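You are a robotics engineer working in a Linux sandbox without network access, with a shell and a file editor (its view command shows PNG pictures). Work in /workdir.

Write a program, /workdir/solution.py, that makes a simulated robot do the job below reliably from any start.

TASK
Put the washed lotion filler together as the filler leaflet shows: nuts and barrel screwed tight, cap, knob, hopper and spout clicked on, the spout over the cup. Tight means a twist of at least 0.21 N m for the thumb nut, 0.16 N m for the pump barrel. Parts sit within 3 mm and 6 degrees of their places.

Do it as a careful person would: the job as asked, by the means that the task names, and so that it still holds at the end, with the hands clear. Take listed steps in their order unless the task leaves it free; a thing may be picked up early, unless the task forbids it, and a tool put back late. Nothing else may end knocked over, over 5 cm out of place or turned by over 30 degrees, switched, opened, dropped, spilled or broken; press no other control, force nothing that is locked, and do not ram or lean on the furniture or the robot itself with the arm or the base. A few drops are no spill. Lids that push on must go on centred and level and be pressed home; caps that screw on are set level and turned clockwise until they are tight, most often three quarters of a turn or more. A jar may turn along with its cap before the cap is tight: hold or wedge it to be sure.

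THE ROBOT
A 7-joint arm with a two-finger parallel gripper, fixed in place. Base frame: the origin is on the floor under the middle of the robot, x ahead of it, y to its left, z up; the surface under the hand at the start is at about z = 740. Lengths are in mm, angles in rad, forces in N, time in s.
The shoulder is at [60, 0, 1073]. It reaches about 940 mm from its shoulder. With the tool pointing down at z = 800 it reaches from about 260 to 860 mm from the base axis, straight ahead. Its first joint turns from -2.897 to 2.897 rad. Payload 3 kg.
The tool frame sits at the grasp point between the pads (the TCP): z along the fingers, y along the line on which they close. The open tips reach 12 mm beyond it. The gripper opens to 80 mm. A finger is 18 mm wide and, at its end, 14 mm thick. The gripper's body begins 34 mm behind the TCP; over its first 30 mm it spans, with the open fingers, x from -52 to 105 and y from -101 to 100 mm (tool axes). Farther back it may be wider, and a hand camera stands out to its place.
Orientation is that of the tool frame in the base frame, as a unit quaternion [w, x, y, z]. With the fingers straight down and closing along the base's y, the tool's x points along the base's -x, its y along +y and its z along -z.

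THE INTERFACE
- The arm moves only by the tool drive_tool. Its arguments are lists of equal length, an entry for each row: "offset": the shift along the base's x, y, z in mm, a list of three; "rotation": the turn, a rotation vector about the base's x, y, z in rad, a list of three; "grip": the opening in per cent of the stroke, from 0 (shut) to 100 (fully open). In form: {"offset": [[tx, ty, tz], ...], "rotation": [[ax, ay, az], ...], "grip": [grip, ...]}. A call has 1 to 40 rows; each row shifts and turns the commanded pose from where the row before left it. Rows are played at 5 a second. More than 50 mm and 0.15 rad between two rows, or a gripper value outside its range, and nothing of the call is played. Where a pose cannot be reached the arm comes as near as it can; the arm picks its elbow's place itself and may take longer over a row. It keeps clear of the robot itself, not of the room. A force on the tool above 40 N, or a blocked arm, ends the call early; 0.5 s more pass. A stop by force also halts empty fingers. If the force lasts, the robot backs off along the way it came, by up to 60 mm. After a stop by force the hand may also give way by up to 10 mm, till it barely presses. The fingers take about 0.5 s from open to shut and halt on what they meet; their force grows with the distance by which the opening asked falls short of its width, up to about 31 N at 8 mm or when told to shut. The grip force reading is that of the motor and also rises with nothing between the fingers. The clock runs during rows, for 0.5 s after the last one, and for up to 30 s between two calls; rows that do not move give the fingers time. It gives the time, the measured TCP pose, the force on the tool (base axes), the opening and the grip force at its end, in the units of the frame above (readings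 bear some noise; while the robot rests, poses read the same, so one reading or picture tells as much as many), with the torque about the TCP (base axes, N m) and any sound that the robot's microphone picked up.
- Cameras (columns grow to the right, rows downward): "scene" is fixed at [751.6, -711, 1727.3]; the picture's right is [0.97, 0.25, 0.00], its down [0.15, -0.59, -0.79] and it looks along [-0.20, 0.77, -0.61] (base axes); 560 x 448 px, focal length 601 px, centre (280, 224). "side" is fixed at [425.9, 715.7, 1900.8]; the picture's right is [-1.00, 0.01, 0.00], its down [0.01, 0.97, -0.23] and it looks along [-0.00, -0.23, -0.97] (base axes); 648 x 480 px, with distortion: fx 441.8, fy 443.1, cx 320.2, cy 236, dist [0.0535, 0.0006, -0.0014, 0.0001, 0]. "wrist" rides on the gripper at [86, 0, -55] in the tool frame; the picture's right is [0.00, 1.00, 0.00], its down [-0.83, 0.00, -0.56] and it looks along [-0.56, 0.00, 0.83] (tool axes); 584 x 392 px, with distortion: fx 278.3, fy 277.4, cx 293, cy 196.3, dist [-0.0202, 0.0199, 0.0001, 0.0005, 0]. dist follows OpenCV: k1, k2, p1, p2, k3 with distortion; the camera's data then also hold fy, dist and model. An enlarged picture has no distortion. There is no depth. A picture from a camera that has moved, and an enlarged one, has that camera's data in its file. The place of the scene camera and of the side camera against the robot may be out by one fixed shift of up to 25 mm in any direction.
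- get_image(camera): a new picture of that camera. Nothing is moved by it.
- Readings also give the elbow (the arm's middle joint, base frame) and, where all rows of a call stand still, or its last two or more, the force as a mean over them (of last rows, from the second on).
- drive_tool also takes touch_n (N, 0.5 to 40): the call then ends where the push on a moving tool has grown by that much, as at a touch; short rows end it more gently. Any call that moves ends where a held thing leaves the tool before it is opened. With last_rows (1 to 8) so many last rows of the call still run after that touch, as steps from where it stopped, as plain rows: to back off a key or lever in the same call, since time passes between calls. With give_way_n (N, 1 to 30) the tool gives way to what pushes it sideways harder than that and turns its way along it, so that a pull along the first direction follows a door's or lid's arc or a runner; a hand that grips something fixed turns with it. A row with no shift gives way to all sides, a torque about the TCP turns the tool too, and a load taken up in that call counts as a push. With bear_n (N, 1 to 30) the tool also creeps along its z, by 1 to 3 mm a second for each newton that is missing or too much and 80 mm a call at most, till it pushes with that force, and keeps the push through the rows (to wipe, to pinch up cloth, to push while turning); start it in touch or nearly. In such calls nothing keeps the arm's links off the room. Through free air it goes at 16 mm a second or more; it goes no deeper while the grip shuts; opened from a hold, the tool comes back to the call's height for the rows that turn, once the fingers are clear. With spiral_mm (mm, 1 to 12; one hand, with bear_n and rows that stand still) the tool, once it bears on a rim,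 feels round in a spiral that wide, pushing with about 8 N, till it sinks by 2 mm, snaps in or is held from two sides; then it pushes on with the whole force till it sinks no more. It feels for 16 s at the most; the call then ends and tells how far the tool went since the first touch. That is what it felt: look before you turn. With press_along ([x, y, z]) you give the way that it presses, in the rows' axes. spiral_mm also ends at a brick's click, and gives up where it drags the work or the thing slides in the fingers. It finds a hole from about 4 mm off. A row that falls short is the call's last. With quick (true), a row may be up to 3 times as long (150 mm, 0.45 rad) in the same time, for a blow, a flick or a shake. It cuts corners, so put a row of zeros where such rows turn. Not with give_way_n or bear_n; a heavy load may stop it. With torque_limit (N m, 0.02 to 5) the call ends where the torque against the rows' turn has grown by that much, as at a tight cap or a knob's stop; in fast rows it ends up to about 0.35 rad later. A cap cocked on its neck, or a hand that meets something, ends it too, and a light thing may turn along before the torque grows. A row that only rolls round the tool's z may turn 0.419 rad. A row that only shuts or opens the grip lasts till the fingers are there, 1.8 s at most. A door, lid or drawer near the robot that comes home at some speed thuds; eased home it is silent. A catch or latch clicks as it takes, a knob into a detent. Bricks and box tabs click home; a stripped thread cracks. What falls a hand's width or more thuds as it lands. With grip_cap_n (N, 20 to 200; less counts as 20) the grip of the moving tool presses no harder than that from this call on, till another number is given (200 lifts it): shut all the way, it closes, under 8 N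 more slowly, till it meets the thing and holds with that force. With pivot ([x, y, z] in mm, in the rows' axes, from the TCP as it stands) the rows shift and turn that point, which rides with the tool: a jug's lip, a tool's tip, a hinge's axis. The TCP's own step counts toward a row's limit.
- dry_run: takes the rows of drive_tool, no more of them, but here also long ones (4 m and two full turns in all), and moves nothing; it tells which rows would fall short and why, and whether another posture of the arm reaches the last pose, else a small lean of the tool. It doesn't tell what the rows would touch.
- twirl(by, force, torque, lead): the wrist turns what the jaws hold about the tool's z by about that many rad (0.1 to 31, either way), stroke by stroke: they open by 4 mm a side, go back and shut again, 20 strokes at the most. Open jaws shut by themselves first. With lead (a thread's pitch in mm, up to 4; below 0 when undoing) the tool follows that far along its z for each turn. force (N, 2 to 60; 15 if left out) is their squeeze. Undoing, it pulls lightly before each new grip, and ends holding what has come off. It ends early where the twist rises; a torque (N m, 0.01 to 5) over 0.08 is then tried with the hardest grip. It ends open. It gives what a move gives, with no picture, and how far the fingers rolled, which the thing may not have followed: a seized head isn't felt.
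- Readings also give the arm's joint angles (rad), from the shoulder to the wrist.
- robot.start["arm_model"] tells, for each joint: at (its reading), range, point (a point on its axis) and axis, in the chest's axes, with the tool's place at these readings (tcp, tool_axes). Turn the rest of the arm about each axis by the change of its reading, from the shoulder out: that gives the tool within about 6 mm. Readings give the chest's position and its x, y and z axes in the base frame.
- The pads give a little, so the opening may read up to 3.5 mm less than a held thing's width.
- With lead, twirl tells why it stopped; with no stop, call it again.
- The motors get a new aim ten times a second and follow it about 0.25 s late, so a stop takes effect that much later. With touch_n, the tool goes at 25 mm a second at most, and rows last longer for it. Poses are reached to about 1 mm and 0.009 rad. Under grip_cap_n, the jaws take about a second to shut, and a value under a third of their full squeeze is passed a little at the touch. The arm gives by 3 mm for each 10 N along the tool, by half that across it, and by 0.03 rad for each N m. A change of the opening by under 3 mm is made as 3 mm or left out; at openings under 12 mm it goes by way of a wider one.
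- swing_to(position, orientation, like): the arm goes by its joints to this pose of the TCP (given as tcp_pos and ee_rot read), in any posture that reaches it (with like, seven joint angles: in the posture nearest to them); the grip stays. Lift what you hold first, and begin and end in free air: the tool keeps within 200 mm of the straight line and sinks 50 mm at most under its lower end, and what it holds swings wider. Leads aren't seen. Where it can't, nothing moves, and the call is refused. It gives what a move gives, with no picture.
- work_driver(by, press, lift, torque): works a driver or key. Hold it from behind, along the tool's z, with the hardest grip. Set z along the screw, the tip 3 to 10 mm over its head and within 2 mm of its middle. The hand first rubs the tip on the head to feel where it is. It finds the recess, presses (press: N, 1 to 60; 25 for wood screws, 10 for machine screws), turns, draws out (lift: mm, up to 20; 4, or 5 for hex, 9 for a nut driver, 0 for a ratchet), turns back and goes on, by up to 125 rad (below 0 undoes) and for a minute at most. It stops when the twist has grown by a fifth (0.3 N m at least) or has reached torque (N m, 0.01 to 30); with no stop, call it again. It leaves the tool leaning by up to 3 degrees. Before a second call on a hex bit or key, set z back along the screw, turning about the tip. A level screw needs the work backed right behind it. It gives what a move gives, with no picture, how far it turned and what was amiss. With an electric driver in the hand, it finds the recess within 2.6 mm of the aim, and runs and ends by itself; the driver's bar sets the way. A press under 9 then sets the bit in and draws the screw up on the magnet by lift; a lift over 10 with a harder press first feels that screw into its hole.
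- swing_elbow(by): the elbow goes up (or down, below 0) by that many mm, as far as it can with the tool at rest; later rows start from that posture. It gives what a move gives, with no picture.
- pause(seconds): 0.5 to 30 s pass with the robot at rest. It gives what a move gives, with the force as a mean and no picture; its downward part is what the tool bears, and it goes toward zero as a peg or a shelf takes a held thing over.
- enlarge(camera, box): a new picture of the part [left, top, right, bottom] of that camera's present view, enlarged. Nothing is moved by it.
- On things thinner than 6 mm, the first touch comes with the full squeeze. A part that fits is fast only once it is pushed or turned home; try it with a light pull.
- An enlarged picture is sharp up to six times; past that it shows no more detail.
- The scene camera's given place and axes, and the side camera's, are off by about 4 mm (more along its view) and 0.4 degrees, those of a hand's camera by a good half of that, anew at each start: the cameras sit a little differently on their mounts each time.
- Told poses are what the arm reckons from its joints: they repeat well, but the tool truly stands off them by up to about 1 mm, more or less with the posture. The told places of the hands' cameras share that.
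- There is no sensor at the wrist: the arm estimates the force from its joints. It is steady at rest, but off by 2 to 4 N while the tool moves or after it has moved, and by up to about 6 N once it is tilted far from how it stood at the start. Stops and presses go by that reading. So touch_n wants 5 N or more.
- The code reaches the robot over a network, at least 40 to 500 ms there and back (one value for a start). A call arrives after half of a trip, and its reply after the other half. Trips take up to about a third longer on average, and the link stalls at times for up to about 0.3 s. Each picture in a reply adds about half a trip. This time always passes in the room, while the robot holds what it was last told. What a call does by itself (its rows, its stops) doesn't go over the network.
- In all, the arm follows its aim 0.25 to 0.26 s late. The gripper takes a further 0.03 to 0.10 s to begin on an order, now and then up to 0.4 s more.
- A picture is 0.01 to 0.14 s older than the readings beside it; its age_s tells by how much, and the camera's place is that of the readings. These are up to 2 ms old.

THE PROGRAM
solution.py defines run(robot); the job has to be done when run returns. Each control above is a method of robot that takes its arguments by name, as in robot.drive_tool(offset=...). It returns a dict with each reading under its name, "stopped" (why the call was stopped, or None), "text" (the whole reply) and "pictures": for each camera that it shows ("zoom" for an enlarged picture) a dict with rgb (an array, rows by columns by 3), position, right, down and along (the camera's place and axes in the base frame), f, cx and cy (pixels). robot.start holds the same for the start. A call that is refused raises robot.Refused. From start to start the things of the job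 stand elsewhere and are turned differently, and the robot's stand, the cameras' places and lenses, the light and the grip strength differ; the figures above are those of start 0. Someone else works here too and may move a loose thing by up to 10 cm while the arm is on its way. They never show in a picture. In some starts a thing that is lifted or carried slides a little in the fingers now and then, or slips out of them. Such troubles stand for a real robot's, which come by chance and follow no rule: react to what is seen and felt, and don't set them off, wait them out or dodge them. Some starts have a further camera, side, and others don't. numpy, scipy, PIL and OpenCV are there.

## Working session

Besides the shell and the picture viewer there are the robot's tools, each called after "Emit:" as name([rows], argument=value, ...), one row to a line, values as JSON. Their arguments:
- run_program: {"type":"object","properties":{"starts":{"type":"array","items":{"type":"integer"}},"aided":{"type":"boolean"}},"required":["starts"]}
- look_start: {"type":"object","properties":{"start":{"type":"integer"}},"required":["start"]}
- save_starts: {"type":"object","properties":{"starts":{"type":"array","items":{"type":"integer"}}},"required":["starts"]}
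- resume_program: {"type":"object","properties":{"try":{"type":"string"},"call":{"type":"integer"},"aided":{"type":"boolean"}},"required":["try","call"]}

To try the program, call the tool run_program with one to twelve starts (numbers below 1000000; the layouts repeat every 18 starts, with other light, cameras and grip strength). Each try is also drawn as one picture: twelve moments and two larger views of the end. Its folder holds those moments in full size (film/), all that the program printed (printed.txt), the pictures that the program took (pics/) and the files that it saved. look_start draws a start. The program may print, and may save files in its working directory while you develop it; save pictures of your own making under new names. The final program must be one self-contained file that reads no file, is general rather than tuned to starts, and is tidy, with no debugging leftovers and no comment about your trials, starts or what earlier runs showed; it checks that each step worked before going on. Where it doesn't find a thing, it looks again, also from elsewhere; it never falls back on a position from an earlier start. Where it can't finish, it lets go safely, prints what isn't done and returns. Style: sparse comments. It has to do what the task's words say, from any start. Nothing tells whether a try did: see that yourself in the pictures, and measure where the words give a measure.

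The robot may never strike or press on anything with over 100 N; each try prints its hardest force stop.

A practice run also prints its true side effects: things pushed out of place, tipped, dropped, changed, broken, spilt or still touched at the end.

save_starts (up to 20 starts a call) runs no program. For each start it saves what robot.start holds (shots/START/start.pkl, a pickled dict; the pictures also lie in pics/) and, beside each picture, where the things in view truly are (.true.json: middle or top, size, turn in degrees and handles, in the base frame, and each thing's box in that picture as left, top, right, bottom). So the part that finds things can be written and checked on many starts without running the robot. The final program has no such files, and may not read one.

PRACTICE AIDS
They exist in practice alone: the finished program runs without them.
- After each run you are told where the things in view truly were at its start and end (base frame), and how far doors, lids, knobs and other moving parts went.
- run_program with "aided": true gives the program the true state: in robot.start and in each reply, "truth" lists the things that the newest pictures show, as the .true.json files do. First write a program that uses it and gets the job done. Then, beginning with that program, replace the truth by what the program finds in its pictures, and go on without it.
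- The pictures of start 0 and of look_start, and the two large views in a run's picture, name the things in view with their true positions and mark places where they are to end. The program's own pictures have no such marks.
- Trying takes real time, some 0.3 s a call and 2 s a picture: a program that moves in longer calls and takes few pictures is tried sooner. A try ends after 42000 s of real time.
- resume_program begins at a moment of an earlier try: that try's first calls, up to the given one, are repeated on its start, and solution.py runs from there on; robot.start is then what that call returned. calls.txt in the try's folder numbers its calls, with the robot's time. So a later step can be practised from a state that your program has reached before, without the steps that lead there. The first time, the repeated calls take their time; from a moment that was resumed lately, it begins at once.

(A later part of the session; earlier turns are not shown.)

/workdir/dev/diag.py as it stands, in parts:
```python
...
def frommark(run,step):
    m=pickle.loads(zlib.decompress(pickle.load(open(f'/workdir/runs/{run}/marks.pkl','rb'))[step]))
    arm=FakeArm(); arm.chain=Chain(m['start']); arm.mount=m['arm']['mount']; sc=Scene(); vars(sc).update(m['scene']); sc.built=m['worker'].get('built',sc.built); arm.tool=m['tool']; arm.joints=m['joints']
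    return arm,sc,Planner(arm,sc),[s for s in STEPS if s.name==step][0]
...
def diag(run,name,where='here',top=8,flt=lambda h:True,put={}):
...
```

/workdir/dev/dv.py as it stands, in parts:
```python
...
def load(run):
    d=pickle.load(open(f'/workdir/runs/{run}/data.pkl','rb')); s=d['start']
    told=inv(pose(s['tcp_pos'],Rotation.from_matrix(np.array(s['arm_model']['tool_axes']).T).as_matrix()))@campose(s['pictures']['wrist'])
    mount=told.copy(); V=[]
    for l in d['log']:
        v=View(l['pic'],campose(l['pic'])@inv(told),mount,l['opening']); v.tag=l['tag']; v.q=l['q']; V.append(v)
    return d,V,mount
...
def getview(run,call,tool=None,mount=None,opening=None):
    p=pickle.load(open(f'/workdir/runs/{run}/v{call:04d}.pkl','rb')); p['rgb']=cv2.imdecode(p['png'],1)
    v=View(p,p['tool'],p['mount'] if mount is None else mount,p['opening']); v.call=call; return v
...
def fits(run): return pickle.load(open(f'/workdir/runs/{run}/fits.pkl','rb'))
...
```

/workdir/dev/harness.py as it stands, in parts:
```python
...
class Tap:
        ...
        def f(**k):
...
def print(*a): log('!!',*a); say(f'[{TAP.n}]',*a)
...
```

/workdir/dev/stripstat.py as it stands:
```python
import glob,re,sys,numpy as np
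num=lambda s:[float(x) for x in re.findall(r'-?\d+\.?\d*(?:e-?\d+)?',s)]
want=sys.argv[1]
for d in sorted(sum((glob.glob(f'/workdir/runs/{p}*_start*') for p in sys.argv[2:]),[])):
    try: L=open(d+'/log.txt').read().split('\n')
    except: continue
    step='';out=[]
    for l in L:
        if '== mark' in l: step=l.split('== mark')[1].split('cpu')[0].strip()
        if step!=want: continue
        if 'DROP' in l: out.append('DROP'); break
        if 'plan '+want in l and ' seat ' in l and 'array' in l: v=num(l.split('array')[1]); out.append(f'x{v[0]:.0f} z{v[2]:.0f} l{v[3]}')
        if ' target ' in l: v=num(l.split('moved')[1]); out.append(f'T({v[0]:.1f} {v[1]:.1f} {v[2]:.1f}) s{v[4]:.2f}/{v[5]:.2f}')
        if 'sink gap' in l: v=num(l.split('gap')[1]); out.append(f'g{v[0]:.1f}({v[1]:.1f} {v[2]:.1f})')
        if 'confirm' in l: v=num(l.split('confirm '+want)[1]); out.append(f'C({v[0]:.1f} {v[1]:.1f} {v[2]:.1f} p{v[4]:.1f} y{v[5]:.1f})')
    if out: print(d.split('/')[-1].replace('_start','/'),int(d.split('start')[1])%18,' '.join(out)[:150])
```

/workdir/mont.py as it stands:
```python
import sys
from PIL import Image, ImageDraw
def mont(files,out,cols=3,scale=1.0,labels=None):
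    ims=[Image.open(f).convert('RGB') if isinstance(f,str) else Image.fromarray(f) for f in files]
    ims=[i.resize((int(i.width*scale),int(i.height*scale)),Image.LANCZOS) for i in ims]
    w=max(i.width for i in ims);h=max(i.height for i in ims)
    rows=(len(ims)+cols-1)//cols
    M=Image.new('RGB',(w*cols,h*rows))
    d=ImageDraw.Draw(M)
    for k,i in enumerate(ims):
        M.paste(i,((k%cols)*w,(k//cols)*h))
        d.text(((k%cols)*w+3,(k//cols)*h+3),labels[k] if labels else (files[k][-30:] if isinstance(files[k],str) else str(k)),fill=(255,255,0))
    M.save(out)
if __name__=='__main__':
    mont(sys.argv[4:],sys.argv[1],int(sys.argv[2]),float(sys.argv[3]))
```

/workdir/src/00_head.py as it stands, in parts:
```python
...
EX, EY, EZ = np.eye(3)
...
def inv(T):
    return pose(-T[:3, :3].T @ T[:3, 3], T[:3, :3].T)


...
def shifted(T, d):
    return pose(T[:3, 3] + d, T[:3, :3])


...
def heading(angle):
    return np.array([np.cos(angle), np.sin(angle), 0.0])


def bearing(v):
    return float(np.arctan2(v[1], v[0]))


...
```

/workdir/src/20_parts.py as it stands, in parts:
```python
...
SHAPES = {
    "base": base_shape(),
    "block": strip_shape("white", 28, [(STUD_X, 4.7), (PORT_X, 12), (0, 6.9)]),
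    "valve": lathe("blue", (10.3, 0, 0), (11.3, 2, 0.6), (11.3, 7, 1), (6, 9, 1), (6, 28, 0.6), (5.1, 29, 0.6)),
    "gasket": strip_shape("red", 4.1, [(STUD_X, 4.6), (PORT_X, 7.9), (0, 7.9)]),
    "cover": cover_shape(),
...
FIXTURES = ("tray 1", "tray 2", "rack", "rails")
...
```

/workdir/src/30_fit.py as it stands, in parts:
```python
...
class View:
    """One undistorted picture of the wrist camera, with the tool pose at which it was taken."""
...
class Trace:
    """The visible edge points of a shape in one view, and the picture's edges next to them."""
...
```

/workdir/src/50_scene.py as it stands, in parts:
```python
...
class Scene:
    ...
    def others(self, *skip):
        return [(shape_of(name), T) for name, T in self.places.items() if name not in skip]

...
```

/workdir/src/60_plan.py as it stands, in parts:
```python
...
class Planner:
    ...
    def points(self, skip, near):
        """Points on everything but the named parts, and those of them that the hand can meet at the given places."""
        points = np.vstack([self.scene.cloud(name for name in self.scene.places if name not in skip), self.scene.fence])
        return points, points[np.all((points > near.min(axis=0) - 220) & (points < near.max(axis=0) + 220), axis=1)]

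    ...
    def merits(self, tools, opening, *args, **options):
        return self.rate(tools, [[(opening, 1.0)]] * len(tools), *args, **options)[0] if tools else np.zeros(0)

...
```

```bash
cd /workdir && export OMP_NUM_THREADS=1 && cat dev/plantest.py | head -50; python3 - <<'E'
exec(open('/workdir/dev/diag.py').read())
for run in ('049_start143','049_start145','049_start144','049_start128'):
    arm,sc,pl,st=frommark(run,'block'); F=fits(run)
    k=[i for i,f in enumerate(F) if f[1]=='base'][0]; h=F[k-1]; hv=getview(run,*h[3][0]); grip=inv(hv.tool)@h[2]
    tool=getview(run,*F[k+1][3][0]).tool; tool=shifted(tool,-EZ*20); sc.places.pop('block')
    m=pickle.loads(zlib.decompress(pickle.load(open(f'/workdir/runs/{run}/marks.pkl','rb'))['block']))
    lens=View(m['start']['pictures']['wrist'],None,arm.mount,50.); lens.loads=[(SHAPES['block'],grip)]
    print(run)
    for z in (20,50,100):
      for r in (72,110,150,190):
        out=[]
        for a in range(8):
            lens.tool=shifted(tool,r*heading(bearing(tool[:3,1])+a*np.pi/4)+EZ*z)
            t=Trace(lens,SHAPES['base'],sc.places['base'],sc.others('base',*FIXTURES))
            me=pl.merits([lens.tool],50,rises=(30,60,90,120),load=lens.loads[0],need=8)[0]
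            near=np.linalg.norm(t.points[:,None]-[(-100,40,76),(100,40,76)],axis=2)<20
            out.append(f'{t.weight.sum()/t.total:.2f}/{(t.weight@near>2).sum()}{"*" if me else " "}')
        print('  z',z,'r',r,*out)
E
```

```text
exec(open('/workdir/dev/dv.py').read())
import time
S=pickle.load(open('/workdir/dev/scenes.pkl','rb'))
class FakeArm: astray=0; clicks=0
def setup(run):
    arm=FakeArm(); arm.chain=Chain(S[run]['start']); arm.mount=S[run]['mount']; sc=Scene(); sc.places={k:v.copy() for k,v in S[run]['places'].items()}; sc.furnish()
    return arm,sc,Planner(arm,sc)
def simulate(run,rng=None,routes=True):
    global log
    arm,sc,pl=setup(run); out=[]; t0=time.time()
    def log(tag,name,merit,where=None,hold=None):
        if hold is None: out.append(f'{name} 0'); return
        m=float(merit[6:])
        if m>0.3 and where=='seat': return
        out.append(f'{name} {merit[6:]}'+('' if where=='seat' else ' port' if 'cover' in where else ' park')+(f' l{hold[1]}' if hold[1] else '')+(f' op{min(hold[2]):.0f}' if min(hold[2])<11 else '')+(f' x{hold[0][0]:.0f}' if abs(hold[0][0])>10 else '')+(f' tube{-hold[0][1]:.0f}' if hold[0][1]<-12 and name=='spout' else ''))
    job=Job.__new__(Job); job.arm,job.scene,job.planner=arm,sc,pl
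    def goto(T,opening,load=None):
        if routes:
            try: pl.route(T,opening,load)
            except Failed: out.append('NOROUTE')
        arm.tool=T; arm.joints=arm.chain.solve(T[None])[0][0]
    moved=set()
    def carry(name,first,site,last):
        if rng is not None and name not in moved and rng.random()<0.5:
            moved.add(name); displace(sc,name,rng); return False
        T=sc.places[name]@first.spin@first.hold.T; goto(backed(T,75),first.opening); sc.places.pop(name); arm.tool=shifted(T,EZ*35)
        goto(site.at(sc,site.rise+20)@last.spin@last.hold.T,last.hold.width,(shape_of(name),inv(last.hold.T)))
        sc.places[name]=site.at(sc)@last.spin; arm.tool=backed(site.at(sc,site.rest)@last.spin@last.hold.T,75); arm.joints=arm.chain.solve(arm.tool[None])[0][0]; return True
    job.carry=carry; job.let_go=lambda:0; job.stand_clear=lambda:0; job.press=lambda f:0
    arm.tool=pose(heading(1.)*660+EZ*1100,fingers_down(1+np.pi/2,-0.6)); arm.joints=arm.chain.solve(arm.tool[None])[0][0]
    def drag(name):
        T=sc.places[name]
        if np.linalg.norm(T[:2,3])<780: return False
        sc.places[name]=shifted(T,-np.sign(T[:3,0]@T[:3,3])*T[:3,0]*70); out.append(f'DRAG {np.linalg.norm(T[:2,3]):.0f}'); return True
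    job.drag_near=drag
    for st in STEPS:
        t=time.time()
        if st.name in sc.built: continue
        try: job.bring(st)
        except Failed as e:
            out.append('FAILED '+str(e)); pickle.dump((run,st.name,sc.places),open(f'/tmp/fail_{run}_{st.name}_{int(t)%100000}.pkl','wb')); out.append(str(int(t)%100000))
        sc.build_in(st.name,st.seat,0)
        if time.time()-t>15: out.append(f'({st.name} {time.time()-t:.0f}s)')
        sc.places[st.name]=st.seat.at(sc)
    print(int(run.split('start')[1])%18,f'{time.time()-t0:.0f}s',' | '.join(out),flush=True)
def displace(sc,name,rng):
    old=sc.places.pop(name); shape=shape_of(name); P=sc.cloud(list(sc.places))
    for _ in range(200):
        T=turned(shifted(old,heading(rng.uniform(0,7))*rng.uniform(40,100)),EZ*rng.uniform(-.5,.5),apply(old,shape.middle)); skin=apply(T,shape.skin); fl=sc.floor(skin)
        if fl.max()>TRAY or np.ptp(fl)>0 or np.linalg.norm(T[:2,3])>max(800,np.linalg.norm(old[:2,3])): continue
049_start143
  z 20 r 72 0.00/0* 0.00/0* 0.00/0* 0.00/0* 0.00/0* 0.00/0* 0.00/0* 0.00/0*
  z 20 r 110 0.06/1* 0.00/0* 0.00/0* 0.05/0* 0.15/1* 0.01/0* 0.00/0* 0.00/0*
  z 20 r 150 0.17/1* 0.06/1* 0.00/0* 0.31/1* 0.23/1* 0.05/1* 0.00/0* 0.05/1*
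  z 20 r 190 0.23/1* 0.12/1* 0.00/0* 0.51/1* 0.24/1* 0.00/0* 0.00/0* 0.01/0*
  z 50 r 72 0.00/0* 0.00/0* 0.00/0* 0.00/0* 0.00/0* 0.00/0* 0.00/0* 0.00/0*
  z 50 r 110 0.00/0* 0.00/0* 0.00/0* 0.00/0* 0.00/0* 0.00/0* 0.00/0* 0.00/0*
  z 50 r 150 0.06/1* 0.00/0* 0.00/0* 0.00/0* 0.11/1* 0.00/0* 0.00/0* 0.00/0*
  z 50 r 190 0.16/1* 0.01/1* 0.00/0* 0.21/0* 0.18/1* 0.00/0* 0.00/0* 0.01/1*
  z 100 r 72 0.00/0* 0.00/0* 0.00/0* 0.00/0* 0.00/0* 0.00/0* 0.00/0* 0.00/0*
  z 100 r 110 0.00/0* 0.00/0* 0.00/0* 0.00/0* 0.00/0* 0.00/0* 0.00/0* 0.00/0*
  z 100 r 150 0.00/0* 0.00/0* 0.00/0* 0.00/0* 0.00/0* 0.00/0* 0.00/0* 0.00/0*
  z 100 r 190 0.00/0* 0.00/0* 0.00/0* 0.00/0* 0.01/0* 0.00/0* 0.00/0* 0.00/0*
049_start145
  z 20 r 72 0.00/0* 0.00/0* 0.00/0* 0.00/0* 0.00/0* 0.00/0  0.00/0* 0.00/0*
  z 20 r 110 0.04/1* 0.00/0* 0.00/0* 0.00/0* 0.13/1* 0.00/0  0.00/0* 0.00/0*
  z 20 r 150 0.12/1* 0.03/1* 0.00/0* 0.27/1* 0.23/1* 0.03/1  0.00/0* 0.03/1*
  z 20 r 190 0.21/1* 0.10/1* 0.00/0* 0.47/1* 0.23/1  0.00/0  0.00/0* 0.00/0 
  z 50 r 72 0.00/0* 0.00/0* 0.00/0* 0.00/0* 0.00/0* 0.00/0* 0.00/0* 0.00/0*
  z 50 r 110 0.00/0* 0.00/0* 0.00/0* 0.00/0* 0.00/0* 0.00/0* 0.00/0* 0.00/0*
  z 50 r 150 0.03/1* 0.00/0* 0.00/0* 0.00/0* 0.09/1* 0.00/0* 0.00/0* 0.00/0*
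  z 50 r 190 0.11/1* 0.00/0* 0.00/0* 0.09/0* 0.17/1  0.00/0* 0.00/0* 0.00/0*
  z 100 r 72 0.00/0* 0.00/0* 0.00/0* 0.00/0* 0.00/0* 0.00/0* 0.00/0* 0.00/0*
  z 100 r 110 0.00/0* 0.00/0* 0.00/0* 0.00/0* 0.00/0* 0.00/0* 0.00/0* 0.00/0*
  z 100 r 150 0.00/0* 0.00/0* 0.00/0* 0.00/0* 0.00/0* 0.00/0* 0.00/0* 0.00/0*
  z 100 r 190 0.00/0* 0.00/0* 0.00/0* 0.00/0* 0.00/0* 0.00/0* 0.00/0* 0.00/0*
049_start144
  z 20 r 72 0.03/0* 0.00/0* 0.16/0* 0.53/0* 0.40/0* 0.31/0* 0.13/0* 0.00/0*
  z 20 r 110 0.13/0* 0.18/2* 0.11/0  0.66/2  0.33/1* 0.29/1* 0.10/0* 0.12/1*
  z 20 r 150 0.29/1* 0.22/1* 0.07/0  0.65/1  0.32/1  0.21/1* 0.06/0* 0.19/1*
  z 20 r 190 0.48/1* 0.24/1* 0.04/0  0.59/1* 0.23/1  0.11/0* 0.01/0* 0.09/0*
  z 50 r 72 0.00/0* 0.00/0* 0.03/0* 0.48/0* 0.51/0* 0.34/0* 0.02/0* 0.00/0*
  z 50 r 110 0.19/1* 0.02/1* 0.02/0* 0.60/1* 0.56/1* 0.31/1* 0.02/0* 0.02/1*
  z 50 r 150 0.23/1* 0.17/1* 0.02/0* 0.68/1* 0.40/1* 0.25/1* 0.01/0* 0.14/1*
  z 50 r 190 0.37/1* 0.23/1* 0.01/0* 0.70/1* 0.28/1  0.18/1* 0.01/0* 0.17/1*
  z 100 r 72 0.00/0* 0.00/0* 0.00/0* 0.27/0* 0.47/0* 0.17/0* 0.00/0* 0.00/0*
  z 100 r 110 0.02/1* 0.00/0* 0.00/0* 0.48/0* 0.62/1* 0.29/0* 0.00/0* 0.00/0*
  z 100 r 150 0.21/1* 0.00/0* 0.00/0* 0.61/1* 0.58/1* 0.27/1* 0.00/0* 0.00/0*
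  z 100 r 190 0.23/1* 0.15/1* 0.00/0* 0.70/1* 0.40/1  0.24/1* 0.00/0* 0.12/1*
049_start128
  z 20 r 72 0.03/0* 0.00/0* 0.18/0* 0.53/2* 0.39/0* 0.30/0* 0.14/0* 0.00/0*
  z 20 r 110 0.12/0* 0.20/2* 0.13/0* 0.69/2* 0.31/1* 0.29/1* 0.10/0* 0.12/1*
  z 20 r 150 0.29/1* 0.22/1* 0.11/0* 0.61/1  0.31/1* 0.21/1* 0.06/0* 0.19/1*
  z 20 r 190 0.47/1* 0.24/1* 0.06/0* 0.59/1  0.22/1* 0.11/0* 0.01/0* 0.09/0*
  z 50 r 72 0.00/0* 0.00/0* 0.05/0* 0.51/0* 0.48/0* 0.33/0* 0.03/0* 0.00/0*
  z 50 r 110 0.17/1* 0.04/2* 0.04/0* 0.66/2* 0.55/1* 0.31/1* 0.02/0* 0.02/1*
  z 50 r 150 0.23/1* 0.16/1* 0.04/0* 0.70/1* 0.39/1* 0.26/1* 0.01/0* 0.14/1*
  z 50 r 190 0.44/1* 0.23/1* 0.02/0* 0.70/1* 0.28/1* 0.17/1* 0.01/0* 0.16/1*
  z 100 r 72 0.00/0* 0.00/0* 0.00/0* 0.32/0* 0.49/0* 0.19/0* 0.00/0* 0.00/0*
  z 100 r 110 0.02/1* 0.00/0* 0.00/0* 0.52/0* 0.62/1* 0.29/0* 0.00/0* 0.00/0*
  z 100 r 150 0.21/1* 0.00/0* 0.00/0* 0.64/1* 0.57/1* 0.28/1* 0.00/0* 0.00/0*
  z 100 r 190 0.23/1* 0.15/1* 0.00/0* 0.73/1* 0.39/1* 0.25/1* 0.00/0* 0.13/1*
```

```bash
cd /workdir && python3 dev/stripstat.py gasket 041 043 048 049; python3 dev/stripstat.py cover 043 048 049
```

```text
041/108 0 x0 z9 l0.0 T(-0.0 0.7 -0.1) s0.84/0.38 g6.6(-0.5 0.6) g6.6(-0.4 0.7) g-3.8(0.8 -0.9) C(1.2 -0.3 -0.6 p-0.0 y0.1)
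041/109 1 x45 z9 l0.0 T(-0.4 -1.7 0.1) s0.86/0.17 DROP
041/110 2 x0 z9 l0.0 T(-0.0 -0.1 -0.5) s0.81/0.44 g-0.7(0.0 0.3) C(-0.8 0.4 -0.4 p-0.1 y-0.1)
041/111 3 x25 z9 l0.0 T(0.2 -0.1 0.0) s0.87/0.44 g0.8(0.0 -0.2) C(-0.0 -0.2 6.3 p-3.5 y-0.2) C(-0.0 -0.2 6.3 p-3.5 y-0.2) x0 z9 l0.0 T(-0.2 0.3 -0.1) s0.85/0.40
041/113 5 x0 z9 l0.0 T(0.1 -0.0 0.1) s0.79/0.44 g0.5(0.3 0.3) C(-0.6 0.1 -0.5 p0.2 y-0.1)
041/114 6 x0 z9 l0.0 T(0.1 -0.1 -0.1) s0.84/0.44 g-0.7(-0.1 0.3) C(-0.2 -0.1 -0.2 p0.1 y0.1)
041/115 7 x0 z9 l0.0 DROP
041/117 9 x0 z9 l0.0 T(0.0 0.0 0.6) s0.82/0.45 g-0.3(0.1 0.1) C(-0.7 -0.3 0.2 p-0.1 y-0.1)
041/120 12 x0 z9 l0.0 T(0.0 0.1 0.2) s0.82/0.44 g0.3(-0.1 -0.3) C(0.2 -0.5 -0.4 p-0.0 y0.0)
041/122 14 x0 z9 l0.0 T(-0.1 0.3 0.4) s0.83/0.43 g0.1(-0.2 0.2) C(-0.3 0.1 -0.5 p0.1 y0.3)
041/124 16 x0 z9 l0.0 T(-0.4 0.1 -0.9) s0.77/0.44 g6.3(0.5 -0.4) g2.8(0.4 -0.1) g-3.3(0.4 0.4) C(0.8 -0.1 0.1 p-0.3 y0.2)
041/125 17 x0 z9 l0.0 T(-0.1 1.9 0.1) s0.81/0.43 g-0.5(0.3 -0.3) C(0.5 0.6 -0.4 p-0.2 y-0.1)
043/126 0 x0 z9 l0.0 T(-0.0 0.5 -0.1) s0.84/0.41 g-0.0(0.1 0.0) C(0.1 0.2 -0.4 p0.3 y0.1)
043/127 1 x45 z9 l0.0 T(-0.6 -0.0 -0.0) s0.87/0.31 g1.4(-0.4 0.2) C(-0.9 -0.2 3.1 p-2.2 y0.1) C(-0.9 -0.2 3.1 p-2.2 y0.1) x0 z9 l0.0 T(0.1 -0.3 0.2) s0.81/0.43 
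043/128 2 x0 z9 l0.0 T(-0.0 1.3 0.1) s0.86/0.44 g2.1(-0.1 0.4) g0.3(0.1 0.2) C(-0.3 -0.2 6.1 p3.9 y0.3) C(-0.3 -0.2 6.1 p3.9 y0.3) x0 z9 l0.0 T(0.4 0.9 0.2) s0.
043/129 3 x25 z9 l0.0 T(0.1 -0.1 -0.8) s0.87/0.42 g1.7(0.7 0.1) g-1.3(0.5 0.7) C(-0.0 0.4 -0.4 p0.0 y0.0)
043/130 4 x0 z9 l0.0 T(-0.3 -0.0 0.1) s0.80/0.43 g0.3(0.5 0.3) C(0.2 0.3 0.1 p-0.1 y0.1)
043/131 5 x0 z9 l0.0 T(-0.0 0.0 -0.3) s0.80/0.41 g0.8(-0.3 0.1) C(-0.5 -0.7 6.0 p-3.2 y-0.1) C(-0.5 -0.7 6.0 p-3.2 y-0.1) x0 z9 l0.0 T(-0.2 -0.1 0.1) s0.80/0.42
043/132 6 x0 z9 l0.0 T(0.0 -0.1 0.2) s0.85/0.45 g0.6(0.0 0.0) C(0.1 -0.5 -0.1 p0.2 y-0.1)
043/133 7 x0 z9 l0.0 T(0.7 1.3 0.4) s0.75/0.43 g-1.0(-0.2 0.0) C(-0.3 -0.2 -0.7 p-0.1 y-0.1)
043/134 8 x0 z9 l0.0 T(-0.3 0.1 0.2) s0.78/0.45 g1.9(0.1 0.2) g0.7(0.4 0.3) C(0.6 -0.8 2.4 p1.0 y-0.5) C(0.6 -0.8 2.4 p1.0 y-0.5) x0 z9 l0.0 T(0.0 -0.2 0.1) s0.
043/135 9 x0 z9 l0.0 T(-0.9 1.3 0.3) s0.79/0.43 g-0.2(0.3 0.4) C(-0.2 -0.2 0.1 p-0.2 y-0.1)
043/136 10 x0 z9 l0.0 T(0.1 0.8 -0.1) s0.79/0.39 g-0.5(-0.0 0.4) C(0.4 -0.1 -0.4 p-0.4 y-0.0)
043/137 11 x0 z9 l0.0 T(-0.2 0.7 -0.2) s0.81/0.39 g4.0(0.3 0.2) g0.3(0.4 -0.1) C(0.8 -0.2 -0.1 p-0.4 y-0.3)
048/129 3 x25 z9 l0.0 T(0.0 -0.2 -0.7) s0.85/0.42 g-0.0(0.4 -0.1) C(0.1 0.2 -0.6 p-0.0 y-0.0)
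048/135 9 x0 z9 l0.0 T(0.3 -0.1 0.4) s0.82/0.44 g6.6(0.6 0.2) g6.1(0.5 0.2) g0.4(0.4 -0.3) C(-0.4 -0.6 2.2 p-1.0 y0.7) C(-0.4 -0.6 2.2 p-1.0 y0.7) x0 z9 l0.0 T(
049/128 2 x0 z9 l0.0 T(0.3 0.1 0.0) s0.85/0.44 g4.8(0.2 0.7) g2.4(0.4 0.9) g-6.3(0.5 -1.1) C(0.7 -0.4 -0.4 p-0.1 y-0.1)
049/130 4 x0 z9 l0.0 T(-0.2 0.2 0.0) s0.79/0.43 g0.9(0.1 -0.1) C(-0.1 -0.2 5.8 p-3.3 y-0.2) C(-0.1 -0.2 5.8 p-3.3 y-0.2) x0 z9 l0.0
049/138 12 x0 z9 l0.0 T(0.1 0.2 -0.2) s0.82/0.44 g0.3(0.3 -0.3) C(0.5 -0.4 -0.1 p-0.3 y-0.1)
049/139 13 x0 z9 l0.0 T(0.1 -0.0 0.1) s0.80/0.44 g-0.3(-0.5 -0.3) C(-0.1 0.5 -0.5 p0.0 y0.1)
049/140 14 x0 z9 l0.0 T(-0.2 0.0 0.3) s0.83/0.40 g0.1(-0.2 0.2) C(1.0 0.3 -0.2 p-0.1 y0.1)
049/141 15 x0 z9 l0.0 T(0.1 0.0 -0.4) s0.79/0.41 g-0.7(-0.0 -0.1) C(-0.3 0.1 -0.4 p-0.2 y0.1)
049/142 16 x0 z9 l0.0 T(0.1 0.7 0.1) s0.77/0.45 g0.1(0.1 0.8) C(-0.6 0.2 -0.4 p0.0 y-0.0)
049/144 0 x0 z9 l0.0 T(-0.1 0.7 0.0) s0.80/0.40 g0.1(-0.0 0.6) C(-0.6 -0.1 -0.2 p0.0 y0.0)
049/145 1 x45 z9 l0.0 T(0.3 1.1 0.0) s0.85/0.15 g7.2(0.8 -0.9) g7.2(0.7 -0.8) g-7.1(0.6 0.3) C(-0.3 0.1 -0.1 p-0.2 y0.2)
049/146 2 x0 z9 l0.0 T(0.1 -0.0 -0.6) s0.81/0.42 g6.3(-0.7 0.8) g6.3(-0.6 0.8) g-3.4(1.4 0.1) C(0.5 0.3 -0.9 p0.1 y-0.3)
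049/147 3 x25 z9 l0.0 T(-0.1 -0.1 -0.2) s0.79/0.44 g0.4(0.2 0.4) C(-0.6 0.2 -0.4 p-0.1 y0.1)
043/126 0 x0 z25 l0.0 T(0.1 -0.0 0.3) s0.83/0.37 g-1.5(-0.0 0.1) C(0.2 0.4 -0.6 p-0.4 y0.1)
043/127 1 x0 z26 l0.2 T(0.5 0.7 -0.5) s0.83/0.31 g-0.8(-0.0 -0.4) C(-0.2 0.6 -0.3 p0.1 y0.1)
043/128 2 x0 z25 l0.0 T(0.0 -0.2 -0.2) s0.88/0.39 g9.0(0.7 -0.0) g9.0(0.9 0.3) g-1.1(-0.4 0.5) C(0.2 -0.3 -0.1 p-0.6 y0.1)
043/129 3 x0 z25 l0.0 T(2.3 -0.7 0.5) s0.83/0.38 g-1.0(0.1 0.3) C(0.8 -0.1 -0.5 p0.2 y0.1)
043/130 4 x0 z25 l0.0 T(0.0 -0.2 0.1) s0.81/0.38 g-0.1(0.9 -0.0) C(0.7 0.6 -0.2 p-0.2 y0.1)
043/131 5 x0 z25 l0.0 T(0.2 -0.0 0.3) s0.81/0.38 g-0.9(0.3 0.4) C(0.2 0.2 -0.8 p-0.2 y-0.2)
043/132 6 x0 z25 l0.0 T(-0.4 -1.3 -0.0) s0.86/0.37 g-0.8(0.1 0.2) C(-0.1 0.5 -0.8 p-0.1 y0.1)
043/133 7 x0 z25 l0.0 T(0.2 -0.1 0.1) s0.81/0.38 g-1.2(0.5 -0.1) C(0.4 0.1 -0.6 p-0.5 y0.0)
043/134 8 x0 z25 l0.0 T(-0.5 -1.2 -0.0) s0.79/0.37 g-0.3(-0.0 -0.1) C(0.3 0.0 -0.6 p-0.1 y-0.1)
043/135 9 x0 z26 l0.2 T(-0.2 0.4 -0.1) s0.92/0.28 g-0.4(0.3 0.3) C(-0.3 0.2 -0.3 p-0.2 y0.0)
043/136 10 x0 z25 l0.0 T(-0.2 -0.1 -0.1) s0.80/0.38 g-0.5(0.3 0.1) C(0.9 0.1 -0.5 p-0.6 y0.1)
043/137 11 x0 z25 l0.0 T(0.1 -0.1 -0.2) s0.84/0.37 g5.1(0.1 -0.0) g-0.4(0.1 0.5) C(0.1 0.4 -0.2 p-0.4 y-0.0)
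048/129 3 x0 z25 l0.0 T(2.5 -0.7 0.2) s0.82/0.38 g-0.9(-0.1 0.2) C(-0.1 -0.2 -0.7 p-0.0 y-0.1)
048/135 9 x0 z26 l0.2 T(-0.5 0.5 -0.2) s0.92/0.28 g-0.3(0.1 -0.1) C(0.3 0.3 -0.2 p-0.3 y0.2)
049/128 2 x0 z25 l0.0 T(-0.2 -0.2 0.2) s0.88/0.38 g-0.7(0.6 -0.1) C(0.5 0.1 -0.4 p-0.4 y-0.2)
049/138 12 x0 z25 l0.0 T(0.1 -0.2 0.0) s0.84/0.38 g-1.1(0.5 -0.2) C(0.7 -0.3 -0.7 p-0.2 y-0.0)
049/139 13 x0 z25 l0.0 T(1.2 1.1 0.6) s0.80/0.37 g-1.1(-0.2 0.4) C(0.1 0.3 -0.8 p-0.1 y-0.1)
049/140 14 x0 z25 l0.0 T(0.4 0.0 -0.0) s0.85/0.37 g-0.4(0.6 -0.2) C(0.7 0.3 -0.3 p-0.2 y0.1)
049/141 15 x0 z25 l0.0 T(0.0 -0.0 0.0) s0.83/0.39 g-0.9(0.1 0.1) C(0.0 -0.1 -0.5 p-0.3 y-0.0)
049/142 16 x0 z25 l0.0 T(-0.0 -0.4 0.3) s0.92/0.26 g-1.1(0.2 -0.2) C(-0.0 -0.2 -0.9 p-0.1 y0.2)
049/144 0 x0 z25 l0.0 T(0.1 -0.1 0.4) s0.79/0.38 g-1.4(-0.2 0.4) C(-0.2 0.1 -0.6 p-0.5 y-0.0)
049/145 1 x0 z26 l0.2 T(-1.5 -0.9 -0.2) s0.76/0.28 g0.0(-0.1 -0.5) C(-0.3 0.5 -0.4 p0.1 y-0.1)
049/146 2 x0 z25 l0.0 T(0.0 -0.1 0.3) s0.90/0.40 g-1.1(0.3 0.1) C(0.1 -0.2 -0.4 p-0.4 y0.2)
049/147 3 x0 z25 l0.0 T(1.0 0.3 0.2) s0.84/0.39 g-0.9(-0.1 -0.1) C(-0.2 0.3 -0.7 p0.2 y0.0)
```

```bash
cd /workdir && awk -F'[][ ]+' '$2>=205 && $2<=330' runs/049_start130/log.txt | grep -v "travel\|trim" | cut -c1-330 | head -50; cat dev/falltest.py | head -60; cat dev/drop.py
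```

```text
[229 385s]   base 0.84 -> 0.86 [ 0.57  0.37 -0.17] -0.04
[229 385s]   tray [136.96 645.15 740.1 ] z[  0.   0. 100.] yaw135.0 0.99
[229 385s]   tray [571.97 217.08 740.21] z[  0.   0. 100.] yaw-45.8 0.86
[229 385s]   doubtful gasket 0.37 [534.61 446.81 740.  ] z[  0.   0. 100.] yaw-50.0 | 0.32 [494.36 490.45 753.01] z[  0.   0. 100.] yaw127.7 |
[229 385s] survey: stray ['gasket'] missing ['gasket']
[235 410s]    identify 0.00:0.18 0.00:0.18 0.00:0.27 0.00:0.28 0.00:0.28 0.00:0.27 0.00:0.22
[235 410s]   examine gasket [534.61 446.81 740.  ] 3 views: [533.41 445.73 753.31] z[  0.   0. 100.] yaw-149.9 score 0.28 seen 0.63
[235 410s]    truth gasket [519.0, 451.0, 804.0] [740.0, 867.0] yaw -55.0 tilt 33 
[241 425s]    identify 0.00:0.15 0.00:0.16 0.00:0.31 0.00:0.37 0.00:0.37 0.00:0.31 0.00:0.31
[241 425s]   examine gasket [494.36 490.45 753.01] 3 views: [496.89 495.82 752.92] z[  0.  -0. 100.] yaw-119.4 score 0.37 seen 0.62
[241 425s]    truth gasket [519.0, 451.0, 804.0] [740.0, 867.0] yaw -55.0 tilt 33 
[247 441s]    identify 0.00:0.10 0.00:0.15 0.00:0.28 0.00:0.27 0.00:0.27 0.00:0.27 0.00:0.27
[247 441s]   examine gasket [520.67 476.05 740.  ] 3 views: [519.74 475.12 754.24] z[ -0.   0. 100.] yaw1.0 score 0.28 seen 0.66
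[247 441s]    truth gasket [519.0, 451.0, 804.0] [740.0, 867.0] yaw -55.0 tilt 33 
[247 441s] !! gasket: the gasket is not to be seen
[274 482s]   base 0.83 -> 0.85 [ 0.57  0.36 -0.23] -0.05
[274 482s]   tray [136.8  645.14 740.17] z[  0.   0. 100.] yaw135.0 0.98
[274 482s]   tray [572.16 217.12 740.2 ] z[  0.   0. 100.] yaw-45.8 0.87
[274 482s]   doubtful gasket 0.39 [528.89 444.32 740.  ] z[  0.   0. 100.] yaw126.6 | 0.33 [494.88 490.97 753.01] z[  0.   0. 100.] yaw-49.0 | 0.30 [515.51 460.97 753.01] z[  0.   0. 100.] yaw126.7 |
[274 482s] survey: stray ['gasket'] missing ['gasket']
[280 509s]    identify 0.00:0.25 0.00:0.26 0.00:0.22 0.00:0.24 0.00:0.24 0.00:0.24 0.00:0.24
[280 509s]   examine gasket [528.89 444.32 740.  ] 3 views: [528.48 447.07 740.29] z[ -0.  -0. 100.] yaw127.5 score 0.26 seen 0.76
[280 509s]    truth gasket [519.0, 451.0, 804.0] [740.0, 867.0] yaw -55.0 tilt 33 
[286 524s]    identify 0.00:0.15 0.00:0.22 0.00:0.31 0.00:0.37 0.00:0.37 0.00:0.31 0.00:0.32
[286 524s]   examine gasket [494.88 490.97 753.01] 3 views: [497.15 495.5  752.96] z[ -0.  -0. 100.] yaw-119.3 score 0.37 seen 0.64
[286 524s]    truth gasket [519.0, 451.0, 804.0] [740.0, 867.0] yaw -55.0 tilt 33 
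[292 540s]    identify 0.00:0.10 0.00:0.16 0.00:0.28 0.00:0.29 0.00:0.29 0.00:0.28 0.00:0.27
[292 540s]   examine gasket [520.67 476.05 740.  ] 3 views: [519.54 474.88 752.68] z[ -0.   0. 100.] yaw60.6 score 0.29 seen 0.74
[292 540s]    truth gasket [519.0, 451.0, 804.0] [740.0, 867.0] yaw -55.0 tilt 33 
[292 540s] !! gasket: the gasket is not to be seen
[319 582s]   base 0.82 -> 0.85 [ 0.74  0.42 -0.13] -0.01
[319 582s]   tray [136.99 645.21 740.12] z[  0.   0. 100.] yaw135.0 0.98
[319 582s]   tray [572.14 217.2  740.2 ] z[  0.   0. 100.] yaw-45.8 0.84
[319 582s]   doubtful gasket 0.37 [528.8  451.14 753.01] z[  0.   0. 100.] yaw130.1 |
[319 582s] survey: stray ['gasket'] missing ['gasket']
[325 607s]    identify 0.00:0.19 0.00:0.19 0.00:0.25 0.00:0.27 0.00:0.27 0.00:0.25 0.00:0.25
[325 607s]   examine gasket [528.8  451.14 753.01] 3 views: [534.3  452.23 753.48] z[ -0.   0. 100.] yaw32.1 score 0.27 seen 0.63
[325 607s]    truth gasket [519.0, 451.0, 804.0] [740.0, 867.0] yaw -55.0 tilt 33 
__name__='x'; exec(open('/workdir/dev/diag.py').read())
opt=dict(a.split('=') for a in sys.argv[1:]); rng=np.random.default_rng(int(opt.get('seed',0))); kinds=opt.get('kinds','valve 1,valve 2,nut 1,nut 2,barrel,piston,cap,collar,knob,cup,spout,hopper,lid').split(',')
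def fallen(sc,st,pat):
    name=st.name; old=sc.places.pop(name); shape=shape_of(name); P=sc.cloud([n for n in sc.places if n!='base']); seat=st.seat.at(sc)
    for _ in range(500):
        s=rng.choice([0,1,rng.random(),rng.random()]); p=old[:3,3]*(1-s)+seat[:3,3]*s+rng.normal(0,40,3)
        T=pose(p,rot(EZ*rng.uniform(0,7)))@pat.rest; skin=apply(T,shape.skin); fl=sc.floor(skin)
        if np.ptp(fl)>0: continue
        T=shape.rested(T,fl[0]); skin=apply(T,shape.skin); Q=np.vstack([P,sc.fence]); Q=Q[Q[:,2]>fl[0]+2]
        if cKDTree(Q[:,:2]).query(skin[:,:2])[0].min()>2: sc.places[name]=T; return fl[0]
res={}
for rep in range(int(opt.get('n',2))):
  for name in kinds:
    for pat in (patterns(kind_of(name),True)+patterns(kind_of(name),False))[1:]:
        if tilt_of(pat.rest)>3 and kind_of(name) in('valve','piston','lid'): continue
        run=list(S)[rng.integers(len(S))]; arm,sc,pl,st=upto(run,name); out=[]; t0=time.time(); fl=fallen(sc,st,pat); start=sc.places[name].copy()
        def log(tag,name,merit,where=None,hold=None): out.append(f'{name} 0' if hold is None else f'{name} {merit[6:]} {where[:9]} l{hold[1]}')
        job=Job.__new__(Job); job.arm,job.scene,job.planner=arm,sc,pl
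        def carry(name,first,site,last): sc.places[name]=site.at(sc)@last.spin; out[-1]+=f' t{tilt_of(sc.places[name]):.2f}'; return True
        job.carry=carry; job.let_go=lambda:0; job.stand_clear=lambda:0; job.press=lambda f:0; job.examine=lambda n,l:sc.places.update({n:l[0]})
        try: job.bring(st); ok=1
        except Failed: ok=0; pickle.dump((run,name,start),open(f'/tmp/fall_{name[:4]}_{rep}_{tilt_of(pat.rest):.0f}.pkl','wb'))
        res.setdefault((kind_of(name),round(tilt_of(pat.rest),1)),[]).append(ok)
        print('ok  ' if ok else 'FAIL',rep,name,f'{tilt_of(pat.rest):.1f} floor {fl:.0f} r {np.linalg.norm(start[:2,3]):.0f} {time.time()-t0:.0f}s',' | '.join(out),flush=True)
print(res)
_init,_ready,_carry=Job.__init__,Job.get_ready,Job.carry_out
def ready(self):
    if STATE: restore(self,TAP.r)
    else: _ready(self)
def carry(self,step):
    names=[s.name for s in STEPS]
    if STATE and names.index(step.name)<names.index(STATE['step']): return
    mark(self,step.name)
    if step.name==STOP: raise Failed('dev stop')
    _carry(self,step)
Job.get_ready,Job.carry_out=ready,carry
_run=run
def run(robot):
    global TAP
    TAP=Tap(robot)
    try: _run(TAP)
    except Exception: log(traceback.format_exc()); raise
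    finally: dump(); say('end',TAP.n,'calls',round(TAP.clock),'s, cpu',round(time.process_time()))

import random
DROPS={}; SINCE=[None,0.0]; JOB=[None]
def init(self,robot):
    _init(self,robot); JOB[0]=self
    rng=random.Random(repr(robot.start['tcp_pos'])+repr(robot.start['pictures']['wrist']['rgb'].sum())+SALT)
    DROPS.update({s.name:rng.uniform(1,32) for s in STEPS if rng.random()<SHARE.get(kind_of(s.name),SHARE['*'])}); log('drops',{k:round(v) for k,v in DROPS.items()})
Job.__init__=init
_rows=Arm.rows
def rows(self,shifts,turns=None,rest=0,**o):
    job=JOB[0]; name=job.held if job else None
    if name!=SINCE[0]: SINCE[:]=name,TAP.clock
    n=len(np.reshape(shifts,(-1,3)))
    if name in DROPS and n>2 and not o.get('bear_n') and TAP.clock+0.2*n>SINCE[1]+DROPS[name]:
        k=int(np.clip((SINCE[1]+DROPS.pop(name)-TAP.clock)/0.2,0,min(n,40)-2)); m=min(k+3,n,40)
        sh=np.reshape(np.asarray(shifts,float),(-1,3))[:m]; tu=np.zeros_like(sh) if turns is None else np.asarray(turns,float)[:m]
        wide=min(job.grasp.hold.width+7,80)/0.8
        self.call('drive_tool',offset=sh.tolist()+[[0,0,0]]*3,rotation=tu.tolist()+[[0,0,0]]*3,grip=[0]*k+[wide]*(m-k+3),**o)
        self.call('drive_tool',offset=[[0,0,0]]*4,rotation=[[0,0,0]]*4,grip=[0]*4)
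        self.aim=self.tool; log('!! DROP',name,'at',self.tool[:3,3].round(),'opening',self.opening)
        return 'the held thing left the tool'
    return _rows(self,shifts,turns,rest,**o)
Arm.rows=rows
_recover=Job.recover
def recover(self,*a):
    _recover(self,*a)
FAILS=[None]
_carry2=Job.carry_out
def carry2(self,step): FAILS.append(step.name); return _carry2(self,step)
Job.carry_out,Job.recover=carry2,recover
SALT='b'; SHARE={'*':0.3}
```

```bash
cd /workdir && grep -A1 "examine \(gasket\|block\|cover\)" runs/*/log.txt | grep -v "^--" | paste - - | sed 's/runs\///g; s/\/log.txt//g' | awk '{print}' | grep -v "tilt 0 " | sed -E 's/ +/ /g; s/[0-9]+_start[0-9]+-\[[0-9 ]+s\]//' | cut -c1-230 | awk '{k=$1; sub(/:.*/,"",k); t=$(NF-2)" "$NF; if(!(k t in s)){s[k t]=1; print}}'
```

```text
040_start112:[236 388s] examine gasket [412.26 491.72 786.04] 3 views: [413.25 491.22 787.5 ] z[-2.62 6.55 99.75] yaw126.9 score 0.89 seen 0.77 overlaps	 truth gasket [413.0, 491.0, 789.0] [779.0, 798.0] yaw -53.0 tilt 4 
041_start111:[189 351s] examine gasket [431.49 503.75 785.5 ] 3 views: [431.81 504.48 786.59] z[-4.54 5.97 99.72] yaw137.3 score 0.85 seen 0.77	 truth gasket [432.0, 506.0, 789.0] [779.0, 798.0] yaw -43.0 tilt 4 
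041_start120:[80 157s] examine block [254.76 719.6 746.74] 3 views: [255.28 718.7 748.48] z[-1.71 3.08 99.94] yaw133.9 score 0.88 seen 0.98	 truth block [255.0, 718.0, 763.0] [745.0, 781.0] yaw -46.0 tilt 2 
043_start127:[181 325s] examine gasket [352.66 497.11 785.58] 3 views: [352.31 497.72 785.28] z[ 6.29 1.32 99.79] yaw17.3 score 0.93 seen 0.76	 truth gasket [351.0, 498.0, 789.0] [779.0, 798.0] yaw -163.0 tilt 4 
043_start128:[221 378s] examine gasket [363.97 417.82 786.61] 3 views: [364.01 419.32 786.67] z[ 5.37 -3.92 99.78] yaw133.5 score 0.80 seen 0.81	 truth gasket [365.0, 419.0, 789.0] [779.0, 798.0] yaw -47.0 tilt 4 
043_start131:[193 353s] examine gasket [604.89 159.85 785.56] 3 views: [605.8 158.81 789.18] z[ 5.58 7.07 99.59] yaw-95.1 score 0.75 seen 0.79	 truth gasket [606.0, 159.0, 788.0] [779.0, 798.0] yaw -95.0 tilt 4 
043_start134:[177 333s] examine gasket [288.15 487.61 786.85] 3 views: [287.98 487.79 787.47] z[-3.21 -4.73 99.84] yaw65.4 score 0.87 seen 0.79	 truth gasket [288.0, 487.0, 789.0] [779.0, 798.0] yaw -115.0 tilt 4 
048_start135:[218 452s] examine gasket [410.13 454.52 785.24] 3 views: [409.39 456.18 785.55] z[-4.25 -4.11 99.82] yaw44.3 score 0.88 seen 0.73	 truth gasket [410.0, 456.0, 789.0] [779.0, 798.0] yaw -136.0 tilt 4 
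049_start130:[184 316s] examine gasket [411.91 491.24 785.69] 3 views: [411.92 490.9 787.54] z[-3.15 6.49 99.74] yaw126.7 score 0.87 seen 0.78	 truth gasket [412.0, 490.0, 788.0] [779.0, 798.0] yaw -53.0 tilt 4 
049_start130:[235 410s] examine gasket [534.61 446.81 740. ] 3 views: [533.41 445.73 753.31] z[ 0. 0. 100.] yaw-149.9 score 0.28 seen 0.63	 truth gasket [519.0, 451.0, 804.0] [740.0, 867.0] yaw -55.0 tilt 33 
049_start143:[134 239s] examine block [309.57 464.24 747.02] 3 views: [308.67 464.6 746.72] z[ 2.98 -10.05 99.45] yaw45.9 score 0.88 seen 0.82	 truth block [309.0, 463.0, 762.0] [740.0, 784.0] yaw -134.0 tilt 5 
049_start143:[192 342s] examine block [309.1 465.52 767.99] 3 views: [315.97 470.07 777.7 ] z[ -1.42 1.54 -99.98] yaw-134.7 score 0.50 seen 0.82	 truth block [309.0, 463.0, 790.0] [740.0, 840.0] yaw -135.0 tilt 18 
```

```bash
cd /workdir && export OMP_NUM_THREADS=1 && python3 - <<'E'
exec(open('dev/dv.py').read())
ims=[];lab=[]
for run,calls in (('049_start130',[231,233,235]),('049_start143',[188,190,192])):
    for c in calls:
        try: ims.append(getview(run,c).rgb); lab.append(f'{run} {c}')
        except Exception as e: print(e)
mont(ims,'/tmp/f.png',3,0.8,lab)
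E
```

```text
(no output)
```

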